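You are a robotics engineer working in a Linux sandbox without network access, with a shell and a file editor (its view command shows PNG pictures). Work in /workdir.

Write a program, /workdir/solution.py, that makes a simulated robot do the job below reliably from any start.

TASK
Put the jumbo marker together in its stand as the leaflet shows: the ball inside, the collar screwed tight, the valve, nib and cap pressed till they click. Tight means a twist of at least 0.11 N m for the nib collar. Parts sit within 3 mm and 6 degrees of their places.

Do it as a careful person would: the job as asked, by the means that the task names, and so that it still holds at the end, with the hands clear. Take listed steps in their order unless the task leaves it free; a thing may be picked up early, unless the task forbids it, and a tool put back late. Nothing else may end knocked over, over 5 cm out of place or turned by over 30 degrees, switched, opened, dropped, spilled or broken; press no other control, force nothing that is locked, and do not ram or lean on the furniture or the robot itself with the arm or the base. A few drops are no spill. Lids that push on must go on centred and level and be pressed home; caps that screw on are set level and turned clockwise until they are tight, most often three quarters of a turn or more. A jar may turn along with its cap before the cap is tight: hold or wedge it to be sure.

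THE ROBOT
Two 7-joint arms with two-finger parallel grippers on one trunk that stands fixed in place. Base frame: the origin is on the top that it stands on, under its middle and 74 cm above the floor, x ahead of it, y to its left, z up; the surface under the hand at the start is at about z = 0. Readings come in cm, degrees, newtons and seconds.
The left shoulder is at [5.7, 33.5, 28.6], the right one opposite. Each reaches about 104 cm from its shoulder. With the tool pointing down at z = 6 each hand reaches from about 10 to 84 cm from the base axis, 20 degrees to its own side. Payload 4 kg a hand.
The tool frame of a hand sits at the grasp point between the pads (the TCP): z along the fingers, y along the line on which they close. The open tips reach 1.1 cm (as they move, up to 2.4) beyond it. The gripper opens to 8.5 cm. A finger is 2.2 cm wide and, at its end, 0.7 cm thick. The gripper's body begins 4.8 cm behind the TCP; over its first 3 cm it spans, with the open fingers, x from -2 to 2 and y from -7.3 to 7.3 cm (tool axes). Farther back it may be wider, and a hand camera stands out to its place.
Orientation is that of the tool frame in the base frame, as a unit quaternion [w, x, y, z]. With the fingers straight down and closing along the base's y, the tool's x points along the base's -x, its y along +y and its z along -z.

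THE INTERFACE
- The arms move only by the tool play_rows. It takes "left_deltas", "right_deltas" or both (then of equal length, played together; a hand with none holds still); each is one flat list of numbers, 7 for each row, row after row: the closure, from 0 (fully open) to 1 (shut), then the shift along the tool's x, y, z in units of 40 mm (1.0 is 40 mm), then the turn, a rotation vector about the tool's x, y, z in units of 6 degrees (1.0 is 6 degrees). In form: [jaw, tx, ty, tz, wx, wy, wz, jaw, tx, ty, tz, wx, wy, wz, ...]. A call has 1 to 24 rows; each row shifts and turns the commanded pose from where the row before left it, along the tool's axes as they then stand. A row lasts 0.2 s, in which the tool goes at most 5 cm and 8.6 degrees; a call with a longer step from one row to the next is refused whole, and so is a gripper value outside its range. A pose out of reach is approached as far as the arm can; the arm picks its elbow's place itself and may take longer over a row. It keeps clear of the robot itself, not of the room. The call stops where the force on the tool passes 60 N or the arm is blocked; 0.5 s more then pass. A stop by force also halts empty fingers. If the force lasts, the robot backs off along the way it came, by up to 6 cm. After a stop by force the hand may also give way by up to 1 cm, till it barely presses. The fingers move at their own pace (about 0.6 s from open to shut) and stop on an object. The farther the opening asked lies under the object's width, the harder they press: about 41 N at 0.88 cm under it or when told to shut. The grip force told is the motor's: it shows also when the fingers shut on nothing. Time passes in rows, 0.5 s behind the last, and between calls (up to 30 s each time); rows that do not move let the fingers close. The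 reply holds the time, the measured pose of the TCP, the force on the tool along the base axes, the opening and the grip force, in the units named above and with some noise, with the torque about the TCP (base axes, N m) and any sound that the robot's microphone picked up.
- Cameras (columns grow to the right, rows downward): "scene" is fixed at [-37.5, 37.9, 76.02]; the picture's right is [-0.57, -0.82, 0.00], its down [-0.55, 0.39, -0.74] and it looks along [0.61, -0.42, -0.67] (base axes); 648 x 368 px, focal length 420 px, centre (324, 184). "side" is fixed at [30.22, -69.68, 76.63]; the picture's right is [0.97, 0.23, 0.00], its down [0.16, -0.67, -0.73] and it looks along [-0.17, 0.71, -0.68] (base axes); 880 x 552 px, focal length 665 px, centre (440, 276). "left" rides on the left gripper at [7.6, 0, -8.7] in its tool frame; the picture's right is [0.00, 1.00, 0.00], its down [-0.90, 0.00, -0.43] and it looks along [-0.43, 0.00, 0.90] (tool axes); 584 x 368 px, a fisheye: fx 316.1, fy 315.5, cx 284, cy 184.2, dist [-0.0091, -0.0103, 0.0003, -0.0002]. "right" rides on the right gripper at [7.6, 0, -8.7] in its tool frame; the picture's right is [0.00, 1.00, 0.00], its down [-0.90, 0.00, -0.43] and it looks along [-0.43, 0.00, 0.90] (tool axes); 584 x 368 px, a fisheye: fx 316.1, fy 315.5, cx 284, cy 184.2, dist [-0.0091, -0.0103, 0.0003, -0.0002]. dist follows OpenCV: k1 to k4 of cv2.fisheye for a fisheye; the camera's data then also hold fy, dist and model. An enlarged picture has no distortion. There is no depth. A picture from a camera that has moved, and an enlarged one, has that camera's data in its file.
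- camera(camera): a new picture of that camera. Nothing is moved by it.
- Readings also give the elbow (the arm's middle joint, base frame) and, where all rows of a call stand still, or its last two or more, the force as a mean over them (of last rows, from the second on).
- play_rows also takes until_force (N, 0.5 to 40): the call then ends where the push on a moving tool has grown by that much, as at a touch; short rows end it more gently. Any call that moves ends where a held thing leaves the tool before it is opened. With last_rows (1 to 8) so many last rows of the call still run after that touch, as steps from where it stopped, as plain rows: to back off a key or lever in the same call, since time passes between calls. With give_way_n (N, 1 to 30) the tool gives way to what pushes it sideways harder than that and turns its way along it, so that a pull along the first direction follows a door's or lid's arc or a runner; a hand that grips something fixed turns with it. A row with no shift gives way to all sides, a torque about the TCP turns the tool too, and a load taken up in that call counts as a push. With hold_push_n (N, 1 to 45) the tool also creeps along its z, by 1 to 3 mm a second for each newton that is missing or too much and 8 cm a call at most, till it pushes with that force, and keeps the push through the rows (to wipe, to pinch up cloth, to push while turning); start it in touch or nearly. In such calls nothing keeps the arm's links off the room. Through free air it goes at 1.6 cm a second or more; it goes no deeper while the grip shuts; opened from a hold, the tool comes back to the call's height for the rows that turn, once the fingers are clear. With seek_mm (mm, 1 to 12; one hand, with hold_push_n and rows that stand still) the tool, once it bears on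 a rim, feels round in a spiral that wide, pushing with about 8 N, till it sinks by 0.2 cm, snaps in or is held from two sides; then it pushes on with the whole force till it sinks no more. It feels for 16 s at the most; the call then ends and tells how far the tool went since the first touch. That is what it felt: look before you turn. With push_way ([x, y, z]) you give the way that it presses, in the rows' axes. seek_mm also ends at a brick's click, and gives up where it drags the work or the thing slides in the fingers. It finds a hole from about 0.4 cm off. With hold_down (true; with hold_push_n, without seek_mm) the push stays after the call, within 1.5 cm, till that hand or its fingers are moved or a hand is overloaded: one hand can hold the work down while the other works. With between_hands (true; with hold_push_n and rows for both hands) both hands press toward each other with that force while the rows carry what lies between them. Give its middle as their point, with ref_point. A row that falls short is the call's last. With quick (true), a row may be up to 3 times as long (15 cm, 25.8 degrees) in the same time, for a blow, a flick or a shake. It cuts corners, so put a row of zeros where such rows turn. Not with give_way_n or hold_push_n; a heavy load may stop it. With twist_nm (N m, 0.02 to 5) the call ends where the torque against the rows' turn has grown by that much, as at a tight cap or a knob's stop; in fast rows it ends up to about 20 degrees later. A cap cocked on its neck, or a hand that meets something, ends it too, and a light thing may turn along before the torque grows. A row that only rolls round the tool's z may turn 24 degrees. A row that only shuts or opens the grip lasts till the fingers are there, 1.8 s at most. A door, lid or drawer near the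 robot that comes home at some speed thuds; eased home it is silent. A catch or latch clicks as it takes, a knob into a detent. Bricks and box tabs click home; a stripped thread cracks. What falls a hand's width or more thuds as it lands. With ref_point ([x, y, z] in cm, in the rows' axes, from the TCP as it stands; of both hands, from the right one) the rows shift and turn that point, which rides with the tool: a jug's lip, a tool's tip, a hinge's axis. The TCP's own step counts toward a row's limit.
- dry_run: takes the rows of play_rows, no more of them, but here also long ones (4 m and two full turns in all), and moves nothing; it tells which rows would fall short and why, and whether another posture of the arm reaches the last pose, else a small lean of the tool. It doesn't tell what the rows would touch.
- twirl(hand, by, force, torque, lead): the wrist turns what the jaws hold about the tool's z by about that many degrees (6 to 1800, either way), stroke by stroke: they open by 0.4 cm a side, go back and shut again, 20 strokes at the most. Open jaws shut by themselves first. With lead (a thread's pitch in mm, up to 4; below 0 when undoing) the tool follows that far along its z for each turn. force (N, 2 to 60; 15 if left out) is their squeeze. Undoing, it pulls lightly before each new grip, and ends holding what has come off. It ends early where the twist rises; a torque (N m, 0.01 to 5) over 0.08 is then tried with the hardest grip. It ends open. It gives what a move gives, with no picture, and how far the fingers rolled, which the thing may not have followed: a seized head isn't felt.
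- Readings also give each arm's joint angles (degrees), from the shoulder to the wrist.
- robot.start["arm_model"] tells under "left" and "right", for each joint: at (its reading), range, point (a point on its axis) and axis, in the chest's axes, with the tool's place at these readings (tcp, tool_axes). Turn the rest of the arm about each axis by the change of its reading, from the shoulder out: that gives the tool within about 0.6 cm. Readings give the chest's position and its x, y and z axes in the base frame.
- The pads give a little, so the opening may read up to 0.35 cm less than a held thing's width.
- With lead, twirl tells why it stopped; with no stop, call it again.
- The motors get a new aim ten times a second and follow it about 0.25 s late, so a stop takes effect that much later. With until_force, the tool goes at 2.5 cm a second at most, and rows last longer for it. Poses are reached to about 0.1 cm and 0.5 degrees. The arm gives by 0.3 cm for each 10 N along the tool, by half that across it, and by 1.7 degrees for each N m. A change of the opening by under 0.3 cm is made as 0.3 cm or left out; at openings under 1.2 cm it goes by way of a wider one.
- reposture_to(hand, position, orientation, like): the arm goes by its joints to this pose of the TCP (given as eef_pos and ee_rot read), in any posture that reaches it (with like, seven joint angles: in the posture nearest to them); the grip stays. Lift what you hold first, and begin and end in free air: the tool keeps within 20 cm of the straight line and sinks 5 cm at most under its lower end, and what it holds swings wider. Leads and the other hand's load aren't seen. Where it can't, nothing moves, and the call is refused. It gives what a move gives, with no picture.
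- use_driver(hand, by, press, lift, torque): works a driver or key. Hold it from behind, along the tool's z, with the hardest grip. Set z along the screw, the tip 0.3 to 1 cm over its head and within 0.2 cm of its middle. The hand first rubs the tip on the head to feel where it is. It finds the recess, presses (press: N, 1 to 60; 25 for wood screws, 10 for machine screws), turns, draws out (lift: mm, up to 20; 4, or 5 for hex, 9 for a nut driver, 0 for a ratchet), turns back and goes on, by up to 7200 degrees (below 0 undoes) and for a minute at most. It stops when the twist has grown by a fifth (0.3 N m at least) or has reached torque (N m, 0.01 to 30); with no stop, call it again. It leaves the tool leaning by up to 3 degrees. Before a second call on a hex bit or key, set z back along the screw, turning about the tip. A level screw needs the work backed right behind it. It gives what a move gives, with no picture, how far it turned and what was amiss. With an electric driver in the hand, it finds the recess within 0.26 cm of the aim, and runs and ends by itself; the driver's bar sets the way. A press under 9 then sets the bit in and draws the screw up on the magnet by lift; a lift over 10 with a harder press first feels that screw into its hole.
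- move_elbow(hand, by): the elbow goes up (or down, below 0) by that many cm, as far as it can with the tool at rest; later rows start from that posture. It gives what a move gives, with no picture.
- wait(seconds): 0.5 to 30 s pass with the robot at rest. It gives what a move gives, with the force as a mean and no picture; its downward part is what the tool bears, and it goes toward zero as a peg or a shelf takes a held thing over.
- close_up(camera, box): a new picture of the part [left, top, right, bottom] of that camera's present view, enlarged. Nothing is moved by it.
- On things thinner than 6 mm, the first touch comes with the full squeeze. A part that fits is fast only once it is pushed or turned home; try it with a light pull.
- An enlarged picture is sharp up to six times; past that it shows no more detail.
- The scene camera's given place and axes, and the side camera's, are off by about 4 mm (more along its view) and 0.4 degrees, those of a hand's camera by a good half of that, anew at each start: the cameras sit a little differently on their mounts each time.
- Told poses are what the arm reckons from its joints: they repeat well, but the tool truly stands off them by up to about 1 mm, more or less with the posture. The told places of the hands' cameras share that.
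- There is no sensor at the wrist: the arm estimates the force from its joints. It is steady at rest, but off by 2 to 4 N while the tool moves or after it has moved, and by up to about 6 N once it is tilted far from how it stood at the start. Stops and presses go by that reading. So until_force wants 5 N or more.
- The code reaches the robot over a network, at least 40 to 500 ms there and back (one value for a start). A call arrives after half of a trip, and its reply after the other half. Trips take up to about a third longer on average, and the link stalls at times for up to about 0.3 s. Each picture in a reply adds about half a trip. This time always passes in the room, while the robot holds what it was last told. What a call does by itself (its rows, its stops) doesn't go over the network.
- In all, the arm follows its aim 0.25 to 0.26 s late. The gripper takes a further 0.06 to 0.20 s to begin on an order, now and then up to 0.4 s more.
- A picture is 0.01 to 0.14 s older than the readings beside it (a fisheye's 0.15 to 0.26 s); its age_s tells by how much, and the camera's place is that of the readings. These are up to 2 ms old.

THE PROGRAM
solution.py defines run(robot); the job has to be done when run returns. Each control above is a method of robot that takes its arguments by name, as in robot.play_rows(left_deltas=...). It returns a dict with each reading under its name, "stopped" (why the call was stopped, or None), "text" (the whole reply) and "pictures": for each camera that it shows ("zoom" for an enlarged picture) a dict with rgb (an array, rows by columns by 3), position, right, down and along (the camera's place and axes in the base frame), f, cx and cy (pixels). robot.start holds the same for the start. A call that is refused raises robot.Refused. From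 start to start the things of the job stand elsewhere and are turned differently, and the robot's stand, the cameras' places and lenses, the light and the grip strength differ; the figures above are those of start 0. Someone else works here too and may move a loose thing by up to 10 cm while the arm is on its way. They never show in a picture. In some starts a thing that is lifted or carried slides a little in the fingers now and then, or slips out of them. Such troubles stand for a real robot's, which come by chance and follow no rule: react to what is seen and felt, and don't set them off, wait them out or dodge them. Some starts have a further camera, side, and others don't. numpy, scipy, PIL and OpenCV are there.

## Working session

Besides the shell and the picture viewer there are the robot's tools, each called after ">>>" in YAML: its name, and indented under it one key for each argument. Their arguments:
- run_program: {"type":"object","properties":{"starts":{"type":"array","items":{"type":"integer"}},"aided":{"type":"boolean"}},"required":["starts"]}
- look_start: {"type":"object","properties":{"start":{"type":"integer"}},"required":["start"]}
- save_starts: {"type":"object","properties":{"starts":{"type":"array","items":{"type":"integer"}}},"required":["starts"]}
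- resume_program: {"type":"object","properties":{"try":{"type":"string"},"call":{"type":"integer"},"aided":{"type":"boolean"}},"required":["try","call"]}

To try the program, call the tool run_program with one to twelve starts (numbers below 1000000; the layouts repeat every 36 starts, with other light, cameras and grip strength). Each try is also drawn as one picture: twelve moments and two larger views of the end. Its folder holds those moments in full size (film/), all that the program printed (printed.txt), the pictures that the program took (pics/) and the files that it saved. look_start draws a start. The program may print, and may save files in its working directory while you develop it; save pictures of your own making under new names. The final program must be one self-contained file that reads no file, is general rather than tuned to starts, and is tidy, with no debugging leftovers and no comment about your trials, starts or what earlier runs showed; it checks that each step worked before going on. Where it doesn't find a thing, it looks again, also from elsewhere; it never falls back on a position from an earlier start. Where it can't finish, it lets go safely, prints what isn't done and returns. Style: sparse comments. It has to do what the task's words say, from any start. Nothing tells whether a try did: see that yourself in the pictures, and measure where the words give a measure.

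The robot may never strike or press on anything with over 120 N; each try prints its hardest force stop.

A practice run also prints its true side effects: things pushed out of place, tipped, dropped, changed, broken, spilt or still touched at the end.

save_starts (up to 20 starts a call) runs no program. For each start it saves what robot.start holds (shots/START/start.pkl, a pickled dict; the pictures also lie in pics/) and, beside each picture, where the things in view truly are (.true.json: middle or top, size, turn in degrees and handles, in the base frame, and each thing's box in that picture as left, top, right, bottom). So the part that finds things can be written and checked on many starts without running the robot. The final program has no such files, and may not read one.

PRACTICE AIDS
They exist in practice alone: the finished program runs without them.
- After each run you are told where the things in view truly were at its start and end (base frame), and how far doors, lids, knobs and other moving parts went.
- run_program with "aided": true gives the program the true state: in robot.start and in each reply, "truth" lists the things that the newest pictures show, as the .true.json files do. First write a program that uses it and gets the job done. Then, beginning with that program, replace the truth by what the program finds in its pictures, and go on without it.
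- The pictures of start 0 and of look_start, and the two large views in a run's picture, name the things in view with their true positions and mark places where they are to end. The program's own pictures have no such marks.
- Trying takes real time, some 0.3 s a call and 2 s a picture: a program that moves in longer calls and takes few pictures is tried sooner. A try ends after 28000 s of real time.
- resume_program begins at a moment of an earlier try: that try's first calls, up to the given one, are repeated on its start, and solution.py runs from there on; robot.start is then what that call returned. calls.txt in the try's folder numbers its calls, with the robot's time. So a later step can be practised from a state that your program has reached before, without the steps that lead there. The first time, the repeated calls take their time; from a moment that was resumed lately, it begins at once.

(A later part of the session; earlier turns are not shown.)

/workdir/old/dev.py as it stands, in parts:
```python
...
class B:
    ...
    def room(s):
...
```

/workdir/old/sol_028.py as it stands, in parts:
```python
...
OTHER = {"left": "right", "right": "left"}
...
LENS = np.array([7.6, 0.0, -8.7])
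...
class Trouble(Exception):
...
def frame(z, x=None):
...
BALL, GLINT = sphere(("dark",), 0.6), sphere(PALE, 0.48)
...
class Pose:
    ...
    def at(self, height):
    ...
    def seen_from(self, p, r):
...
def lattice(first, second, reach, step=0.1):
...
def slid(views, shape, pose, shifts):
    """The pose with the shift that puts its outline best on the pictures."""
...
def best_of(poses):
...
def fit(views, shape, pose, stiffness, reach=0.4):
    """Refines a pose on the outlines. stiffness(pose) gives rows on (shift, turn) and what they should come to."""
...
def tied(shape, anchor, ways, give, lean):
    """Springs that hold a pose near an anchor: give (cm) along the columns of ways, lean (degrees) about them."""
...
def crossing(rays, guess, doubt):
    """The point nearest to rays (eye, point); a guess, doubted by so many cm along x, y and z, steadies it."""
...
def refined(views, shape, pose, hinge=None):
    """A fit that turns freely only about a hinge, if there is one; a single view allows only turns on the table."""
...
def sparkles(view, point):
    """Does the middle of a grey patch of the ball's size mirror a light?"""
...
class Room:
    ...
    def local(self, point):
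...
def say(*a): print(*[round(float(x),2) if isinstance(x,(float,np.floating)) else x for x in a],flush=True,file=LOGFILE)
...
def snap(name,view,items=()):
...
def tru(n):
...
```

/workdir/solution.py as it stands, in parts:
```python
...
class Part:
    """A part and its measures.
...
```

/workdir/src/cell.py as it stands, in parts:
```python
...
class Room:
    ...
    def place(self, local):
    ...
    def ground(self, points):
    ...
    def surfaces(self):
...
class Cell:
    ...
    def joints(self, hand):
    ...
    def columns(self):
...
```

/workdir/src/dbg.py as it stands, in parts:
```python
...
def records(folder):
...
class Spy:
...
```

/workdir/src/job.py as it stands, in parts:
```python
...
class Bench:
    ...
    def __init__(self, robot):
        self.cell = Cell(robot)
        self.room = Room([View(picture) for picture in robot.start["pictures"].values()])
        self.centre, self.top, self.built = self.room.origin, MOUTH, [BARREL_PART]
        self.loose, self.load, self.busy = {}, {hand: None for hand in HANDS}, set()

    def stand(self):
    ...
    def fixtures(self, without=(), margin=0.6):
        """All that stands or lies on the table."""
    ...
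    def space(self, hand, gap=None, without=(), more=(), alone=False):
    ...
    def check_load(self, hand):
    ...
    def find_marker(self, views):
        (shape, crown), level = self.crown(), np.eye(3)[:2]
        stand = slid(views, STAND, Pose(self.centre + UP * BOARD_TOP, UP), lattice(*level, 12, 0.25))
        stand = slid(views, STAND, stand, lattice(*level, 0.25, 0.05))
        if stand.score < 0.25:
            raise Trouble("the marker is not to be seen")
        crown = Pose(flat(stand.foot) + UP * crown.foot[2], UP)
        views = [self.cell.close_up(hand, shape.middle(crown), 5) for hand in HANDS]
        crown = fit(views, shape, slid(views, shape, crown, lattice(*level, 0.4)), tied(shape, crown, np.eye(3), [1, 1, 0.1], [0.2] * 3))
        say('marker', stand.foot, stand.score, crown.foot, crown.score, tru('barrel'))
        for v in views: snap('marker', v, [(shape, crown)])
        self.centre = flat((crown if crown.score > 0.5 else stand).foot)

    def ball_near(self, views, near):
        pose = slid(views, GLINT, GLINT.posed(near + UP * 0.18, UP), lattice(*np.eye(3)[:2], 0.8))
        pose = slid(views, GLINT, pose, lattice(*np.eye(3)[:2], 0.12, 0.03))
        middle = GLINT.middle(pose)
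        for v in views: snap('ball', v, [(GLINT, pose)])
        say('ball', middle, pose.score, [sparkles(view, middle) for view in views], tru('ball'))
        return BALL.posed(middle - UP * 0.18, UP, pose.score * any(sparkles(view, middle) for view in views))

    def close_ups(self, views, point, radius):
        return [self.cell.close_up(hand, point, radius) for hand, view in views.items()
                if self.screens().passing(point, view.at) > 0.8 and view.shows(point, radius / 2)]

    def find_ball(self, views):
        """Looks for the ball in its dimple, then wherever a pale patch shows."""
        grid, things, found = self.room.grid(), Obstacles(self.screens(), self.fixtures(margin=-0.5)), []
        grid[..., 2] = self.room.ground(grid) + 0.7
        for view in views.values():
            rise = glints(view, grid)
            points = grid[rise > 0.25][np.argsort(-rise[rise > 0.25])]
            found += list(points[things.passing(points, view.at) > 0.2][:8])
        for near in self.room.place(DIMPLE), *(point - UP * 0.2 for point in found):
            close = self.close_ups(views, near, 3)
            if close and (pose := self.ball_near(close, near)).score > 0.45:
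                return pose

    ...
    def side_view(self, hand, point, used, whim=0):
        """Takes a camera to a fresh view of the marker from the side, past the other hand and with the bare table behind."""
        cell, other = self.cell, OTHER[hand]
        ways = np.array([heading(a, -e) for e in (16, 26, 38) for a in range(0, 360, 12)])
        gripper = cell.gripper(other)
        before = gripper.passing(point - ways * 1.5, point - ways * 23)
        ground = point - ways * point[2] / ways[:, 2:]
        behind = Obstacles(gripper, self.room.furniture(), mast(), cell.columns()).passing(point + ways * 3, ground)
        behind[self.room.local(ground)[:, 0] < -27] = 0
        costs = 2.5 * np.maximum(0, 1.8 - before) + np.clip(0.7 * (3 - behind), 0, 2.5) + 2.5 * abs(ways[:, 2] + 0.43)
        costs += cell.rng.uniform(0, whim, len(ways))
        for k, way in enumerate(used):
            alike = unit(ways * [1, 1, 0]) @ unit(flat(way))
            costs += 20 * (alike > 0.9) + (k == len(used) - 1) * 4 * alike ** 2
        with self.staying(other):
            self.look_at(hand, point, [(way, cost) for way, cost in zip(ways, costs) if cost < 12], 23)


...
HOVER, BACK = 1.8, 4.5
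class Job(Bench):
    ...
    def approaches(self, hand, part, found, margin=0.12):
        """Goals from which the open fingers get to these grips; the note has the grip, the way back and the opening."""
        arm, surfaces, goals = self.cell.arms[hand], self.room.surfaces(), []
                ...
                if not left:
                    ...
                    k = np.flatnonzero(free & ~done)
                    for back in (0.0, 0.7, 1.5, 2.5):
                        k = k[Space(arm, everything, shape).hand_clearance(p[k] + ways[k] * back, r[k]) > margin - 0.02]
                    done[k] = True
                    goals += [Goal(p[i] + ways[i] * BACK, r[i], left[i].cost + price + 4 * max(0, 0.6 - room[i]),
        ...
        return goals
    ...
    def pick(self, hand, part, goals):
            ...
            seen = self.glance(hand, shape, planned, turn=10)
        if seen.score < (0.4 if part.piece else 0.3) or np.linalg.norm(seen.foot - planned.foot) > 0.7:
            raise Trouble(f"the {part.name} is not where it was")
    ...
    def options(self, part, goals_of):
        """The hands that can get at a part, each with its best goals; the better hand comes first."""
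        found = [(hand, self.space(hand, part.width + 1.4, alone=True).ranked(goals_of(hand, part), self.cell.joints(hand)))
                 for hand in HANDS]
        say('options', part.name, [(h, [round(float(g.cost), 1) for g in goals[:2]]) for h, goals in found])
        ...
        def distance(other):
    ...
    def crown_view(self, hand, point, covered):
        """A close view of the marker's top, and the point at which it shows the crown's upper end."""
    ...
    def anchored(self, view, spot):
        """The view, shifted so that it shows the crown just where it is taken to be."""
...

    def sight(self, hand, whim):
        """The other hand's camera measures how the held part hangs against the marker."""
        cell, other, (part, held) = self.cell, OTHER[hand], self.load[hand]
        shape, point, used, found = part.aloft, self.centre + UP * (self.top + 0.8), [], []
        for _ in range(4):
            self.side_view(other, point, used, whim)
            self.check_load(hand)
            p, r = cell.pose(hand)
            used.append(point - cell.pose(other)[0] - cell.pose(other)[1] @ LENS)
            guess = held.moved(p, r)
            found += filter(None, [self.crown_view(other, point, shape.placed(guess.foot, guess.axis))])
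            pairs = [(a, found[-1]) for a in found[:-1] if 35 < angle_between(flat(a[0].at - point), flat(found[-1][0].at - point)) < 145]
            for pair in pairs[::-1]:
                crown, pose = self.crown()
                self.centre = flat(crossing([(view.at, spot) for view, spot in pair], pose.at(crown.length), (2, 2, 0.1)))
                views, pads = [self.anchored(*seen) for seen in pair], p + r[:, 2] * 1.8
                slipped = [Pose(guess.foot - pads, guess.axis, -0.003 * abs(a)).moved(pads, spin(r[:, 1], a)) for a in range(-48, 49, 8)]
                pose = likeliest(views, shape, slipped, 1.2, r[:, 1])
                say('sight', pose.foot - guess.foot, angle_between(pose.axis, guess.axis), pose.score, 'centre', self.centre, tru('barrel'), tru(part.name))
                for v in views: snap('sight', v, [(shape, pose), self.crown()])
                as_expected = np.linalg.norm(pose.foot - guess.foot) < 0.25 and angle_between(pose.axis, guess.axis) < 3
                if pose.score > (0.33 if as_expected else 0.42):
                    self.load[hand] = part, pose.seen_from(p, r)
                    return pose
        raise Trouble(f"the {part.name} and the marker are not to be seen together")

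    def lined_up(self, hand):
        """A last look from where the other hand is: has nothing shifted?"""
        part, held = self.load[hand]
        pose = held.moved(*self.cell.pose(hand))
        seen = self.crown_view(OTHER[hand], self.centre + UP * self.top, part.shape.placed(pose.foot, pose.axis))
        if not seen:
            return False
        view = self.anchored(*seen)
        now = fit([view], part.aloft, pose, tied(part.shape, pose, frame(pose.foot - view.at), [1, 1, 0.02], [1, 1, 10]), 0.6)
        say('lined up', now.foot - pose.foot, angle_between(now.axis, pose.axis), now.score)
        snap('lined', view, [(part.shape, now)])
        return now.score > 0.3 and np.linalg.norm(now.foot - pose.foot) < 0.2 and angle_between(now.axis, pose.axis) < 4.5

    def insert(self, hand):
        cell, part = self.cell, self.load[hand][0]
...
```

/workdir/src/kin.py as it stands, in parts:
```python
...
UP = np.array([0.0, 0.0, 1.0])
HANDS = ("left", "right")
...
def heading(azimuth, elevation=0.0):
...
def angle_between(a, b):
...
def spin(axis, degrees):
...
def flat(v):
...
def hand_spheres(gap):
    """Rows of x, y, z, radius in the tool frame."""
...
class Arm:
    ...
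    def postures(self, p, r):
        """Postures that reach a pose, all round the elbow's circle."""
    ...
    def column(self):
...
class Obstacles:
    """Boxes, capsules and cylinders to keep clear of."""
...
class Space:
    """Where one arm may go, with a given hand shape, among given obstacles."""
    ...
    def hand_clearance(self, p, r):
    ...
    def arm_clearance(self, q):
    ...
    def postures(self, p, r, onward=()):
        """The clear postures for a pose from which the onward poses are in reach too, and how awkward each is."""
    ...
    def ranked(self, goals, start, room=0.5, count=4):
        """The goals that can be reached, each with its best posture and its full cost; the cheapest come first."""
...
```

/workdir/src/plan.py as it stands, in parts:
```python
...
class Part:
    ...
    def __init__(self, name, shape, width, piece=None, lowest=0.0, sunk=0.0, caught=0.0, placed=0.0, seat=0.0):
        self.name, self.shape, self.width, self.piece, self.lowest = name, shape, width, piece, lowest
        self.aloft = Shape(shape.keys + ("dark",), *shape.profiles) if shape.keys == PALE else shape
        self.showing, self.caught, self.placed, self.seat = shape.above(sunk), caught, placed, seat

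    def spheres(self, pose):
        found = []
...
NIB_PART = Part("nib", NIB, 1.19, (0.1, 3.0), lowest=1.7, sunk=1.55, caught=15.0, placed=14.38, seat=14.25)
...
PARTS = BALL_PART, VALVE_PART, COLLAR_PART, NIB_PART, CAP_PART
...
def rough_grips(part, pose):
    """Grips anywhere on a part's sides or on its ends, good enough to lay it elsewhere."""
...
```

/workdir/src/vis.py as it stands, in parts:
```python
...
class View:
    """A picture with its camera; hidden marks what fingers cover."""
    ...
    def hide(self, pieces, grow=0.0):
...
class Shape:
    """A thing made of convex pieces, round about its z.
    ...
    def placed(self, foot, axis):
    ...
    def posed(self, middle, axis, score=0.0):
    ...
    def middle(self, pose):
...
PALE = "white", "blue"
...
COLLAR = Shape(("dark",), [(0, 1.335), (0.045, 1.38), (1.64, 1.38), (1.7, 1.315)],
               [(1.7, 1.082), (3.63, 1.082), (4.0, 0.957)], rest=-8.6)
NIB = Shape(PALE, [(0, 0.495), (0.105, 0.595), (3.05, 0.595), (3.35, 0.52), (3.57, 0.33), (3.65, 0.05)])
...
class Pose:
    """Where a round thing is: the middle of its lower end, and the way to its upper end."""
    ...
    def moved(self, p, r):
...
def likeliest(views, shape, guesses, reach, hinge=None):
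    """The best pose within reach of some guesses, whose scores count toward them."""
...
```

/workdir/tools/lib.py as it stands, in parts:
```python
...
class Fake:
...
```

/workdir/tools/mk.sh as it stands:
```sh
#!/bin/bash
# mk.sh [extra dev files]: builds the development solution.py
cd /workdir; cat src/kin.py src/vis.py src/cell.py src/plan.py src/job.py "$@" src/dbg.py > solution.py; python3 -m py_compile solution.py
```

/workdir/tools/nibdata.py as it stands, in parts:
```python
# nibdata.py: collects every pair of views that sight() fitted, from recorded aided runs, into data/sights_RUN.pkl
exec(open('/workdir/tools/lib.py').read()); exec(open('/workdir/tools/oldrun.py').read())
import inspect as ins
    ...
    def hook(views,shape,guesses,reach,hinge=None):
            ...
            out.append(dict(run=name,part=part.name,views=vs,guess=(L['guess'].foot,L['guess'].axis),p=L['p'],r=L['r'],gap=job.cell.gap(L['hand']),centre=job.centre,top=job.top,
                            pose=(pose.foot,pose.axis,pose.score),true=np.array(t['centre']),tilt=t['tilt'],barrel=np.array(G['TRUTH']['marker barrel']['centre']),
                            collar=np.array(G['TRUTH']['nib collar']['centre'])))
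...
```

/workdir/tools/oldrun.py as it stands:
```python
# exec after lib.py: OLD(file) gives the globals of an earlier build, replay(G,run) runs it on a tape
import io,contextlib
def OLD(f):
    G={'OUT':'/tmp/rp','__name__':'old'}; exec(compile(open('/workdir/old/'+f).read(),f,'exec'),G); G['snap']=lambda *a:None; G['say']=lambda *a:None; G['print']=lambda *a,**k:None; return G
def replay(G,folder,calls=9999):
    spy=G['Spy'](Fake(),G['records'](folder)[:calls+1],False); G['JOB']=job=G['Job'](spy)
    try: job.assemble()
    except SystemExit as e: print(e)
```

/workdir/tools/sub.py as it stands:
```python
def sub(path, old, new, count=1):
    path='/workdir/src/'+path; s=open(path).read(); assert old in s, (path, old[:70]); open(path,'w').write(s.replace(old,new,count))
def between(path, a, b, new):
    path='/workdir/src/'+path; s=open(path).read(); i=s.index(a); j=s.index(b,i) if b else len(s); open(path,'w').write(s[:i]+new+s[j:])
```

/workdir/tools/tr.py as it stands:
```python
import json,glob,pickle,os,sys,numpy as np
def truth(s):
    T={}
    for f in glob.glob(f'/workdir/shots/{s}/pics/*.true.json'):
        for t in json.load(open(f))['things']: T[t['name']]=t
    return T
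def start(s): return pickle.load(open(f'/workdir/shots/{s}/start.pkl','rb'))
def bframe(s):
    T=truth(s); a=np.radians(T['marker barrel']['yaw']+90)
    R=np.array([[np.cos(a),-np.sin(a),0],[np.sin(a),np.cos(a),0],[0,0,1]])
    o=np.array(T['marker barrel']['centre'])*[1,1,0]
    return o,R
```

```bash
cd /workdir && cat > /tmp/e5.py <<'E'
exec(open('/workdir/tools/sub.py').read())
sub('plan.py','''        self.aloft = Shape(shape.keys + ("dark",), *shape.profiles) if shape.keys == PALE else shape
''','')
sub('plan.py','''    def spheres(self, pose):''','''    def gripped(self, r):
        """Its shape in a hand that is turned so. Felt is pressed flatter, and may look darker than what is behind."""
        if self.shape is not NIB:
            return self.shape
        shape = Shape(PALE + ("dark",), *NIB.profiles)
        shape.squash = r * [1.01, 0.895, 1.01] @ r.T
        return shape

    def spheres(self, pose):''')
E
python3 /tmp/e5.py; sed -i 's/shape.squash = r \* \[1.01, 0.895, 1.01\] @ r.T/shape.squash = r * [1, 0.895, 1] @ r.T/' src/plan.py; tools/mk.sh; cat > /tmp/n5.py <<'E'
exec(open('/workdir/tools/lib.py').read())
def mk(d):
    v=View.__new__(View); v.__dict__.update(d); v.keys={}; return v
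D=[c for f in sorted(glob.glob('/workdir/data/sights_*.pkl')) for c in pickle.load(open(f,'rb')) if c['part']=='nib']
rng=np.random.default_rng(1); mode=sys.argv[1]; slip=len(sys.argv)>2; bad=0
for i,c in enumerate(D):
    vs=[mk(d) for d in c['views']]; true=NIB.posed(c['true']+flat(c['centre'])-flat(c['collar']),UP); r,p=c['r'],c['p']
    shape=NIB_PART.gripped(r); guess=Pose(*c['guess']); pads=p+r[:,2]*1.8
    if slip:
        a=rng.uniform(-25,25); d=r@[rng.uniform(-.8,.8),0,rng.uniform(-.4,.4)]
        guess=Pose(true.foot-pads,UP).moved(pads+d,spin(r[:,1],a))
    if 'h' in mode:
        crown=COLLAR.placed(c['centre']+UP*11.8,UP)
        for v in vs: v.hide(crown,0.15)
    slipped=[Pose(guess.foot - pads, guess.axis, -0.003 * abs(a)).moved(pads, spin(r[:, 1], a)) for a in range(-48, 49, 8)]
    pose=likeliest(vs,shape,slipped,1.2,r[:,1])
    e=NIB.middle(pose)-NIB.middle(true); t=angle_between(pose.axis,UP)
    flag=np.linalg.norm(e[:2])>0.2 or abs(e[2])>0.3 or abs(t-c['tilt'])>2.5; bad+=flag
    if flag or pose.score<0.65: print(i,c['run'],e,'tilt %.1f true %d score %.2f'%(t,c['tilt'],pose.score),'<<<<'*int(flag))
print(mode,'bad',bad)
E
(python3 /tmp/n5.py x; python3 /tmp/n5.py x s) > /tmp/o1.txt & (python3 /tmp/n5.py h; python3 /tmp/n5.py h s) > /tmp/o2.txt; wait; cat /tmp/o1.txt /tmp/o2.txt
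```

```text
8 026_start155 [0.05 0.06 0.  ] tilt 1.1 true 0 score 0.64 
28 028_start172 [ 0.22 -1.09  0.39] tilt 9.1 true 1 score 0.41 <<<<
29 028_start172 [0.06 0.04 0.01] tilt 13.7 true 1 score 0.59 <<<<
31 028_start172 [-0.02  0.38 -0.25] tilt 0.3 true 0 score 0.54 <<<<
x bad 3
8 026_start155 [0.05 0.05 0.  ] tilt 1.2 true 0 score 0.63 
28 028_start172 [ 0.24 -1.09  0.37] tilt 8.9 true 1 score 0.41 <<<<
31 028_start172 [ 0.03 -0.12 -0.04] tilt 0.3 true 0 score 0.51 
38 028_start234 [-0.04 -0.01 -1.43] tilt 0.1 true 0 score 0.52 <<<<
x bad 2
8 026_start155 [0.05 0.06 0.  ] tilt 1.1 true 0 score 0.64 
28 028_start172 [ 0.22 -1.09  0.39] tilt 9.1 true 1 score 0.41 <<<<
29 028_start172 [0.06 0.04 0.01] tilt 13.7 true 1 score 0.59 <<<<
h bad 2
8 026_start155 [0.05 0.05 0.  ] tilt 1.2 true 0 score 0.63 
28 028_start172 [ 0.24 -1.09  0.39] tilt 9.0 true 1 score 0.40 <<<<
h bad 1
```

```bash
cd /workdir && cat > /tmp/e6.py <<'E'
exec(open('/workdir/tools/sub.py').read())
between('job.py','    def sight(self','    def insert(self','''    def sight(self, hand, whim):
        """The other hand's camera measures how the held part hangs against the marker."""
        cell, other, (part, held) = self.cell, OTHER[hand], self.load[hand]
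        point, used, found = self.centre + UP * (self.top + 0.8), [], []
        for attempt in range(4):
            self.side_view(other, point, used, whim)
            self.check_load(hand)
            p, r = cell.pose(hand)
            used.append(point - cell.pose(other)[0] - cell.pose(other)[1] @ LENS)
            shape, guess = part.gripped(r), held.moved(p, r)
            found += filter(None, [self.crown_view(other, point, shape.placed(guess.foot, guess.axis))])
            pairs = [(a, found[-1]) for a in found[:-1] if 35 < angle_between(flat(a[0].at - point), flat(found[-1][0].at - point)) < 145]
            for pair in pairs[::-1]:
                crown, pose = self.crown()
                self.centre = flat(crossing([(view.at, spot) for view, spot in pair], pose.at(crown.length), (2, 2, 0.1)))
                views, pads = [self.anchored(*seen) for seen in pair], p + r[:, 2] * 1.8
                slipped = [Pose(guess.foot - pads, guess.axis, -0.003 * abs(a)).moved(pads, spin(r[:, 1], a)) for a in range(-48, 49, 8)]
                poses = [refined(views, shape, guess, r[:, 1]), likeliest(views, shape, slipped, 1.4, r[:, 1])]
                for pose in poses:
                    pose.score += 0.12 * (np.linalg.norm(pose.foot - guess.foot) < 0.3 and angle_between(pose.axis, guess.axis) < 3.5)
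                pose = best_of(poses)
                say('sight', pose.foot - guess.foot, angle_between(pose.axis, guess.axis), pose.score, 'centre', self.centre, tru('barrel'), tru(part.name))
                for v in views: snap('sight', v, [(shape, pose), self.crown()])
                if pose.score > 0.7 - 0.05 * min(attempt + self.mishaps, 5):
                    self.load[hand] = part, pose.seen_from(p, r)
                    return pose
        raise Trouble(f"the {part.name} and the marker are not to be seen together")

    def lined_up(self, hand):
        """A last look from where the other hand is: has nothing shifted?"""
        (part, held), (p, r) = self.load[hand], self.cell.pose(hand)
        shape, pose = part.gripped(r), held.moved(p, r)
        seen = self.crown_view(OTHER[hand], self.centre + UP * self.top, shape.placed(pose.foot, pose.axis))
        if not seen:
            return False
        view = self.anchored(*seen)
        springs = tied(shape, pose, frame(pose.foot - view.at), [1, 1, 0.02], [1, 1, 10])
        now = best_of(fit([view], shape, pose, springs, reach) for reach in (0.16, 0.8))
        say('lined up', now.foot - pose.foot, angle_between(now.axis, pose.axis), now.score)
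        snap('lined', view, [(shape, now)])
        return now.score > 0.35 and np.linalg.norm(now.foot - pose.foot) < 0.22 and angle_between(now.axis, pose.axis) < 4.5

''')
sub('job.py','for e in (16, 26, 38) for a in range(0, 360, 12)','for e in (16, 24, 32) for a in range(0, 360, 12)')
sub('job.py','''        if stand.score < 0.25:
            raise Trouble("the marker is not to be seen")
''','')
sub('job.py','''        self.centre = flat((crown if crown.score > 0.5 else stand).foot)''','''        if stand.score < 0.25 and crown.score < 0.5:
            raise Trouble("the marker is not to be seen")
        self.centre = flat((crown if crown.score > 0.5 else stand).foot)''')
between('job.py','    def ball_near(','    def close_ups','''    def ball_near(self, views, near):
        pose = slid(views, GLINT, GLINT.posed(near + UP * 0.18, UP), lattice(*np.eye(3)[:2], 0.8))
        pose = slid(views, GLINT, pose, lattice(*np.eye(3)[:2], 0.12, 0.03))
        middle = GLINT.middle(pose)
        for v in views: snap('ball', v, [(GLINT, pose)])
        say('ball', middle, pose.score, [bool(sparkles(view, middle)) for view in views], tru('ball'))
        return BALL.posed(middle - UP * 0.18, UP, pose.score + 0.3 * any(sparkles(view, middle) for view in views))

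''')
sub('job.py','''self.ball_near(close, near)).score > 0.45:''','''self.ball_near(close, near)).score > 0.77:''')
sub('job.py','''(0.4 if part.piece else 0.3)''','''(0.4 if part.piece else 0.6)''')
E
python3 /tmp/e6.py; tools/mk.sh; cat > /tmp/g1.py <<'E'
exec(open('/workdir/tools/lib.py').read()); exec(open('/workdir/tools/oldrun.py').read())
G=OLD('sol_028.py'); replay(G,'/workdir/runs/028_start169',165); o=G['JOB']
pickle.dump(dict(board=o.room.board,leaflet=o.room.leaflet,centre=o.centre,top=o.top,loose={p.name:(v.foot,v.axis) for p,v in o.loose.items()},reading={k:v for k,v in o.cell.reading.items() if k!='pictures'}),open('/workdir/data/state_169.pkl','wb'))
print(o.room.board,{p.name:(v.foot,v.axis,o.room.local(v.foot)) for p,v in o.loose.items()})
E
python3 /tmp/g1.py
```

```text
tape ended at play_rows
[19.03  5.75 -4.68] {'cap': (array([25.5 , 12.52,  2.64]), array([-0.96,  0.28,  0.  ]), array([5.9 , 7.27, 2.64])), 'nib': (array([11.68, 28.95,  0.59]), array([-0.15, -0.99,  0.  ]), array([-9.22, 22.52,  0.59]))}
```

```bash
cd /workdir && cat >> tools/lib.py <<'E'
def staged(run,state):
    """A Job set to a saved state (see /tmp/g1.py)."""
    S=pickle.load(open('/workdir/data/%s.pkl'%state,'rb')); job=Job(Spy(Fake(),records(glob.glob('/workdir/runs/%s*'%run)[0])[:1],False))
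    job.room.board,job.room.leaflet,job.room.leaflet_score=S['board'],S['leaflet'],0.6; job.room.origin,job.room.axes=flat(S['board']),spin(UP,S['board'][2])
    job.centre,job.top,job.cell.reading=S['centre'],S['top'],S['reading']; job.loose={p:Pose(*S['loose'][p.name]) for p in PARTS if p.name in S['loose']}; return job
E
cp /tmp/g1.py tools/savestate.py; cat > /tmp/g2.py <<'E'
exec(open('/workdir/tools/lib.py').read())
job=staged('028_start169','state_169'); part=NIB_PART; pose=job.loose[part]
found=rough_grips(part,pose); print(len(found))
for hand in HANDS:
    arm=job.cell.arms[hand]
    for w in sorted({g.note for g in found}):
        L=[g for g in found if g.note==w]; p,r=np.array([g.p for g in L]),np.array([g.r for g in L]); sh=hand_spheres(w+0.5)
        a=Space(arm,Obstacles(job.fixtures((part,)),job.cell.arms[OTHER[hand]].column()),sh).hand_clearance(p,r); b=Space(arm,job.room.surfaces(),sh).hand_clearance(p,r)
        k=np.minimum(a,b).argmax(); print(hand,w,len(L),'things ok',(a>.12).sum(),'surf ok',(b>.12).sum(),'best',a[k].round(2),b[k].round(2),r[k][:,2],r[k][:,0])
    for m in (0.12,0,-0.12):
        G=job.approaches(hand,part,found,m); print(hand,m,len(G))
        sp=job.space(hand,part.width+1.4,alone=True)
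        if G: print('  hand room',np.sort([sp.hand_clearance(g.p,g.r) for g in G])[-3:],'postures',[len(arm.postures(g.p,g.r)) for g in G[:10]],'arm room',[sp.arm_clearance(arm.postures(g.p,g.r)).max().round(2) for g in G[:10] if len(arm.postures(g.p,g.r))])
E
python3 /tmp/g2.py
```

```text
14168
left 1.2 9856 things ok 2925 surf ok 0 best 0.16 -0.28 [ 0.15  0.32 -0.94] [-0.1  -0.94 -0.34]
left 3.5 1232 things ok 208 surf ok 0 best -0.13 -0.64 [-0.34  0.05 -0.94] [ 0.73 -0.61 -0.29]
left 3.6 1232 things ok 220 surf ok 0 best -0.03 -0.36 [-0.49  0.07 -0.87] [-0.85 -0.22  0.47]
left 3.7 1848 things ok 346 surf ok 3 best 0.19 0.19 [-0.49  0.07 -0.87] [ 0.86 -0.13 -0.5 ]
left 0.12 6
  hand room [0.52 0.53 0.53] postures [0, 0, 0, 0, 0, 0] arm room []
left 0 16
  hand room [0.57 0.65 0.65] postures [0, 0, 0, 0, 54, 54, 0, 0, 0, 0] arm room [np.float64(8.43), np.float64(10.85)]
left -0.12 33
  hand room [0.71 0.71 0.71] postures [0, 0, 0, 0, 54, 54, 54, 54, 0, 0] arm room [np.float64(8.4), np.float64(10.89), np.float64(8.43), np.float64(10.85)]
right 1.2 9856 things ok 2925 surf ok 0 best 0.16 -0.28 [ 0.15  0.32 -0.94] [-0.1  -0.94 -0.34]
right 3.5 1232 things ok 208 surf ok 0 best -0.13 -0.64 [-0.34  0.05 -0.94] [ 0.73 -0.61 -0.29]
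right 3.6 1232 things ok 220 surf ok 0 best -0.03 -0.36 [-0.49  0.07 -0.87] [-0.85 -0.22  0.47]
right 3.7 1848 things ok 346 surf ok 104 best 0.19 0.19 [-0.49  0.07 -0.87] [ 0.86 -0.13 -0.5 ]
right 0.12 6
  hand room [0.52 0.53 0.53] postures [56, 56, 58, 56, 58, 58] arm room [np.float64(5.14), np.float64(5.14), np.float64(9.07), np.float64(5.14), np.float64(9.07), np.float64(8.97)]
right 0 16
  hand room [0.57 0.65 0.65] postures [56, 56, 56, 58, 52, 52, 56, 56, 58, 58] arm room [np.float64(5.14), np.float64(5.14), np.float64(5.04), np.float64(9.07), np.float64(13.11), np.float64(13.11), np.float64(5.14), np.float64(5.04), np.float64(9.07), np.float64(8.97)]
right -0.12 33
  hand room [0.71 0.71 0.71] postures [56, 56, 58, 58, 52, 52, 52, 52, 56, 56] arm room [np.float64(5.31), np.float64(5.14), np.float64(9.25), np.float64(9.15), np.float64(13.22), np.float64(13.21), np.float64(13.11), np.float64(13.11), np.float64(5.31), np.float64(5.14)]
```

```bash
cd /workdir && sed -n '/twirled/,$p' runs/028_start169/log.txt | cut -c1-200 | head -50
```

```text
twirled 1059.0 the twist at the wrist rose to the torque asked for [19.06  5.75 12.8 ] [19.11  5.84 11.76] ('collar', [19.0, 5.8, 13.8], 'tilt', 0)
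  #154 play r t 355.7 [19.49, 4.59, 9.64] F [1.6, 2.4, 1.4] gap 5.53 0.0  
  #155 play r t 356.9 [21.46, -0.98, 10.85] F [1.3, 2.2, -0.2] gap 5.53 0.1  
  #156 play l t 358.2 [19.0, 5.81, 22.11] F [0.2, 0.4, -0.3] gap 8.47 0.1  
  route left 2 0
travel left [18.4  23.36  9.67] [-0.46  0.16 -0.87] [  29.   27.    0.  132.   -6.   50. -157.] 1.8
  route left 1 0
travel left [15.61 21.45 10.35] [-0.52  0.34 -0.78] [ 12.  40. -39. 125.  14.  61. -99.] 2.03
inspect nib [11.41 27.14  0.6 ] [-0.15 -0.99  0.  ] 0.89 0.57 ('nib', [11.4, 27.2, 0.6], 'tilt', 90)
options nib [('left', []), ('right', [])]
options nib [('left', []), ('right', [9.2, 9.3])]
  #164 play r t 372.4 [21.46, -0.97, 10.84] F [1.0, 2.4, 0.3] gap 5.11 0.0  
options nib [('left', [9.5, 9.6]), ('right', [8.6, 9.2])]
  #165 play r t 375.5 [21.46, -0.97, 10.83] F [1.0, 2.3, 0.2] gap 4.65 0.1  
  #166 play l t 376.7 [15.56, 21.46, 10.39] F [0.1, -2.1, -2.8] gap 4.58 0.1  
options nib [('left', [9.3, 9.5]), ('right', [7.3, 7.7])]
  #167 play r t 379.8 [21.46, -0.97, 10.83] F [1.2, 2.5, 0.3] gap 5.11 0.1  
  #168 play l t 380.8 [15.56, 21.46, 10.38] F [0.2, -2.1, -2.8] gap 5.08 0.1  
TROUBLE the nib cannot be reached
  #169 play l t 381.9 [15.56, 21.46, 10.38] F [0.1, -2.1, -3.0] gap 8.5 0.0  
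  route left 1 0
travel left [15.82 20.06 31.77] [ 0.23 -0.02 -0.97] [ 78. -26.   0. 124.  13.  78. -75.] 1.26
  #172 play r t 387.7 [21.46, -0.97, 10.83] F [1.2, 2.4, 0.2] gap 8.5 0.0  
  route right 2 0
travel right [24.23 -8.72 31.77] [-0.23  0.02 -0.97] [ 42.   6.  -0. 100. -10.  83. 134.] 1.38
room [19.03  5.75 -4.68] 0.79 [40.08  9.04 -6.29] 0.63
marker [19.06  5.8   1.2 ] 0.45 [18.99  5.73 11.8 ] 0.54 ('barrel', [19.0, 5.8, 7.4], 'tilt', 0)
survey cap 2 0.85 [23.07 13.21  2.62] [-0.96  0.28 -0.01] 0.77 ('cap', [23.1, 13.2, 2.6], 'tilt', 90)
survey nib 2 0.87 [11.4  27.11  0.6 ] [-0.15 -0.99 -0.  ] 0.85 ('nib', [11.4, 27.2, 0.6], 'tilt', 90)
  route left 2 0
travel left [14.72 25.83  9.41] [-0.64  0.49 -0.59] [  50.   45.   17.  124.   -8.   67. -156.] 1.77
  route left 1 0
travel left [19.44 23.8   8.92] [-0.69  0.05 -0.72] [ 17.  40.   0. 122. -10.  62. -97.] 3.07
inspect nib [11.52 27.17  0.6 ] [-0.15 -0.99  0.  ] 0.93 0.5 ('nib', [11.4, 27.2, 0.6], 'tilt', 90)
options nib [('left', []), ('right', [])]
options nib [('left', []), ('right', [])]
options nib [('left', []), ('right', [8.4, 8.5])]
  #190 play r t 416.5 [24.22, -8.71, 31.75] F [1.4, 0.8, 0.6] gap 5.11 0.1  
options nib [('left', [8.9, 8.9]), ('right', [7.5, 8.2])]
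  #191 play l t 419.6 [19.47, 23.82, 8.88] F [-1.6, 1.1, -1.7] gap 5.08 0.1  
TROUBLE the nib cannot be reached
  #192 play l t 420.8 [19.47, 23.83, 8.88] F [-1.6, 1.0, -1.7] gap 8.47 0.0  
  route left 1 0
travel left [15.82 20.06 31.77] [ 0.23 -0.02 -0.97] [ 78. -26.   0. 124.  13.  78. -75.] 1.22
  #195 play r t 426.5 [24.22, -8.71, 31.75] F [1.4, 0.8, 0.4] gap 8.5 0.1  
  route right 1 0
travel right [24.23 -8.72 31.77] [-0.23  0.02 -0.97] [ 42.   6.  -0. 100. -10.  83. 134.] 0.34
room [19.03  5.75 -4.68] 0.8 [40.08  8.88 -6.48] 0.62
marker [19.04  5.73  1.2 ] 0.45 [19.    5.71 11.81] 0.54 ('barrel', [19.0, 5.8, 7.4], 'tilt', 0)
survey cap 2 0.85 [23.08 13.18  2.62] [-0.96  0.28 -0.01] 0.77 ('cap', [23.1, 13.2, 2.6], 'tilt', 90)
```

```bash
cd /workdir && cat > /tmp/e7.py <<'E'
exec(open('/workdir/tools/sub.py').read())
sub('job.py','''                    for back in (0.0, 0.7, 1.5, 2.5):
                        k = k[Space(arm, everything, shape).hand_clearance(p[k] + ways[k] * back, r[k]) > margin - 0.02]
''','''                    for back in (BACK, 0.0, 0.7, 1.5, 2.5):
                        need = 0.65 if back == BACK else margin - 0.02
                        k = k[Space(arm, everything, shape).hand_clearance(p[k] + ways[k] * back, r[k]) > need]
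''')
sub('job.py','''        found = [(hand, self.space(hand, part.width + 1.4, alone=True).ranked(goals_of(hand, part), self.cell.joints(hand)))
                 for hand in HANDS]''','''        found = [(hand, self.space(hand, part.width + 1.4, alone=True).ranked(goals_of(hand, part), self.cell.joints(hand), -1))
                 for hand in HANDS]''')
E
python3 /tmp/e7.py; tools/mk.sh; cat > tools/grasp_mc.py <<'E'
# grasp_mc.py seed n: how often a part at a random place (often against an edge) can be gripped
exec(open('/workdir/tools/lib.py').read())
import io,contextlib
rng=np.random.default_rng(int(sys.argv[1])); runs=sorted(glob.glob('/workdir/runs/028_*')); say=lambda *a:None
for n in range(int(sys.argv[2])):
    if n%6==0:
        f=runs[rng.integers(len(runs))]; job=Job(Spy(Fake(),records(f)[:1],False))
        T={t['name']:t for t in job.cell.robot.start['truth']}; job.centre=flat(np.array(T['marker barrel']['centre']))
    part=PARTS[rng.integers(1,5)]; sh=part.shape; job.loose={}; job.top={'valve':13,'collar':14.2,'nib':15.8,'cap':17.9}[part.name]
    things=Obstacles(job.fixtures(margin=0),job.cell.columns()); surf=job.room.surfaces()
    def put(xy,az):
        pose=sh.posed(xy,heading(az,sh.rest)); pts=np.vstack(sh.placed(pose.foot,pose.axis))
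        g=job.room.ground(xy); pose.foot[2]+=g-pts[:,2].min(); pts=np.vstack(sh.placed(pose.foot,pose.axis))
        ok=things.distance(pts).min()>-0.1 and surf.distance(pts+UP*0.05).min()>-0.12 and abs(job.room.ground(np.array([pose.at(h) for h in (0.2*sh.length,0.8*sh.length)]))-g).max()==0 and things.distance(pose.foot)>0
        return pose if ok else None
    while True:
        xy=job.room.place([rng.uniform(-20,22),rng.uniform(-34,34),0]); az=rng.uniform(0,360); pose=put(xy,az)
        if pose: break
    rolled=rng.random()<0.5
    if rolled:
        d=heading(az+90)*0.1
        for k in range(150):
            nxt=put(xy+d,az)
            if not nxt: break
            xy=xy+d; pose=nxt
    job.loose={part:pose}; t=time.time(); res='direct'
    if not job.options(part,job.grip_goals):
        found=rough_grips(part,pose); res='NONE'
        for m in (0.12,0,-0.12):
            if job.options(part,lambda h,_:job.approaches(h,part,found,m)): res='rough %.2f'%m; break
    c=sh.middle(pose); print(res,os.path.basename(f),part.name,'rolled'*rolled,'base',c,'room',job.room.local(c)[:2],'az',round(az),'near %.1f'%things.distance(c),round(time.time()-t,1),flush=True)
E
python3 /tmp/g2.py | grep -A1 -E '^(left|right) -?0'; (timeout 500 python3 tools/grasp_mc.py 1 150 > /tmp/mc1.txt 2>&1 &); timeout 500 python3 tools/grasp_mc.py 2 150 > /tmp/mc2.txt 2>&1; cat /tmp/mc[12].txt | awk '{print $1, ($1=="rough"?$2:"")}' | sort | uniq -c; cat /tmp/mc[12].txt | grep -v -E '^direct|^rough 0.12'
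```

```text
left 0.12 6
  hand room [2.43 2.49 2.49] postures [0, 0, 55, 0, 55, 55] arm room [np.float64(9.82), np.float64(9.82), np.float64(9.79)]
left 0 16
  hand room [2.43 2.49 2.49] postures [0, 0, 0, 55, 54, 54, 0, 0, 55, 55] arm room [np.float64(9.82), np.float64(10.24), np.float64(13.24), np.float64(9.82), np.float64(9.79)]
left -0.12 33
  hand room [2.43 2.49 2.49] postures [0, 0, 55, 55, 54, 54, 54, 54, 0, 0] arm room [np.float64(10.0), np.float64(9.97), np.float64(10.23), np.float64(13.29), np.float64(10.24), np.float64(13.24)]
--
right 0.12 6
  hand room [2.43 2.49 2.49] postures [56, 56, 58, 56, 58, 58] arm room [np.float64(6.4), np.float64(6.4), np.float64(11.09), np.float64(6.4), np.float64(11.09), np.float64(10.99)]
right 0 16
  hand room [2.43 2.49 2.49] postures [56, 56, 56, 58, 52, 52, 56, 56, 58, 58] arm room [np.float64(6.4), np.float64(6.4), np.float64(6.3), np.float64(11.09), np.float64(15.88), np.float64(15.88), np.float64(6.4), np.float64(6.3), np.float64(11.09), np.float64(10.99)]
right -0.12 33
  hand room [2.43 2.49 2.49] postures [56, 56, 58, 58, 52, 52, 52, 52, 56, 56] arm room [np.float64(6.58), np.float64(6.4), np.float64(11.27), np.float64(11.17), np.float64(15.88), np.float64(15.89), np.float64(15.88), np.float64(15.88), np.float64(6.58), np.float64(6.4)]
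      7 NONE 
    202 direct 
     47 rough 0.12
NONE 028_start226 valve rolled base [  4.15 -27.52   0.95] room [-10.27 -26.46] az 193 near 0.9 5.7
NONE 028_start232 nib rolled base [ 6.53 25.2   0.59] room [-8.99 23.3 ] az 288 near 2.9 8.4
NONE 028_start232 nib rolled base [  8.41 -28.16   0.59] room [ -6.98 -30.06] az 160 near 0.5 7.8
NONE 028_start228 nib rolled base [-5.54 -3.18  0.59] room [-8.93 33.05] az 329 near 1.0 7.9
NONE 028_start226 nib rolled base [ 5.08 26.99  0.59] room [-18.99  27.36] az 322 near 1.2 6.7
NONE 028_start226 nib rolled base [42.11  4.37  0.59] room [21.46 11.64] az 273 near 0.6 8.8
NONE 028_start150 nib  base [  7.8  -26.44   0.59] room [  5.29 -26.39] az 296 near 1.9 8.8
```

```bash
cd /workdir && tools/mk.sh && cp solution.py old/sol_029.py
```

```text
(no output)
```

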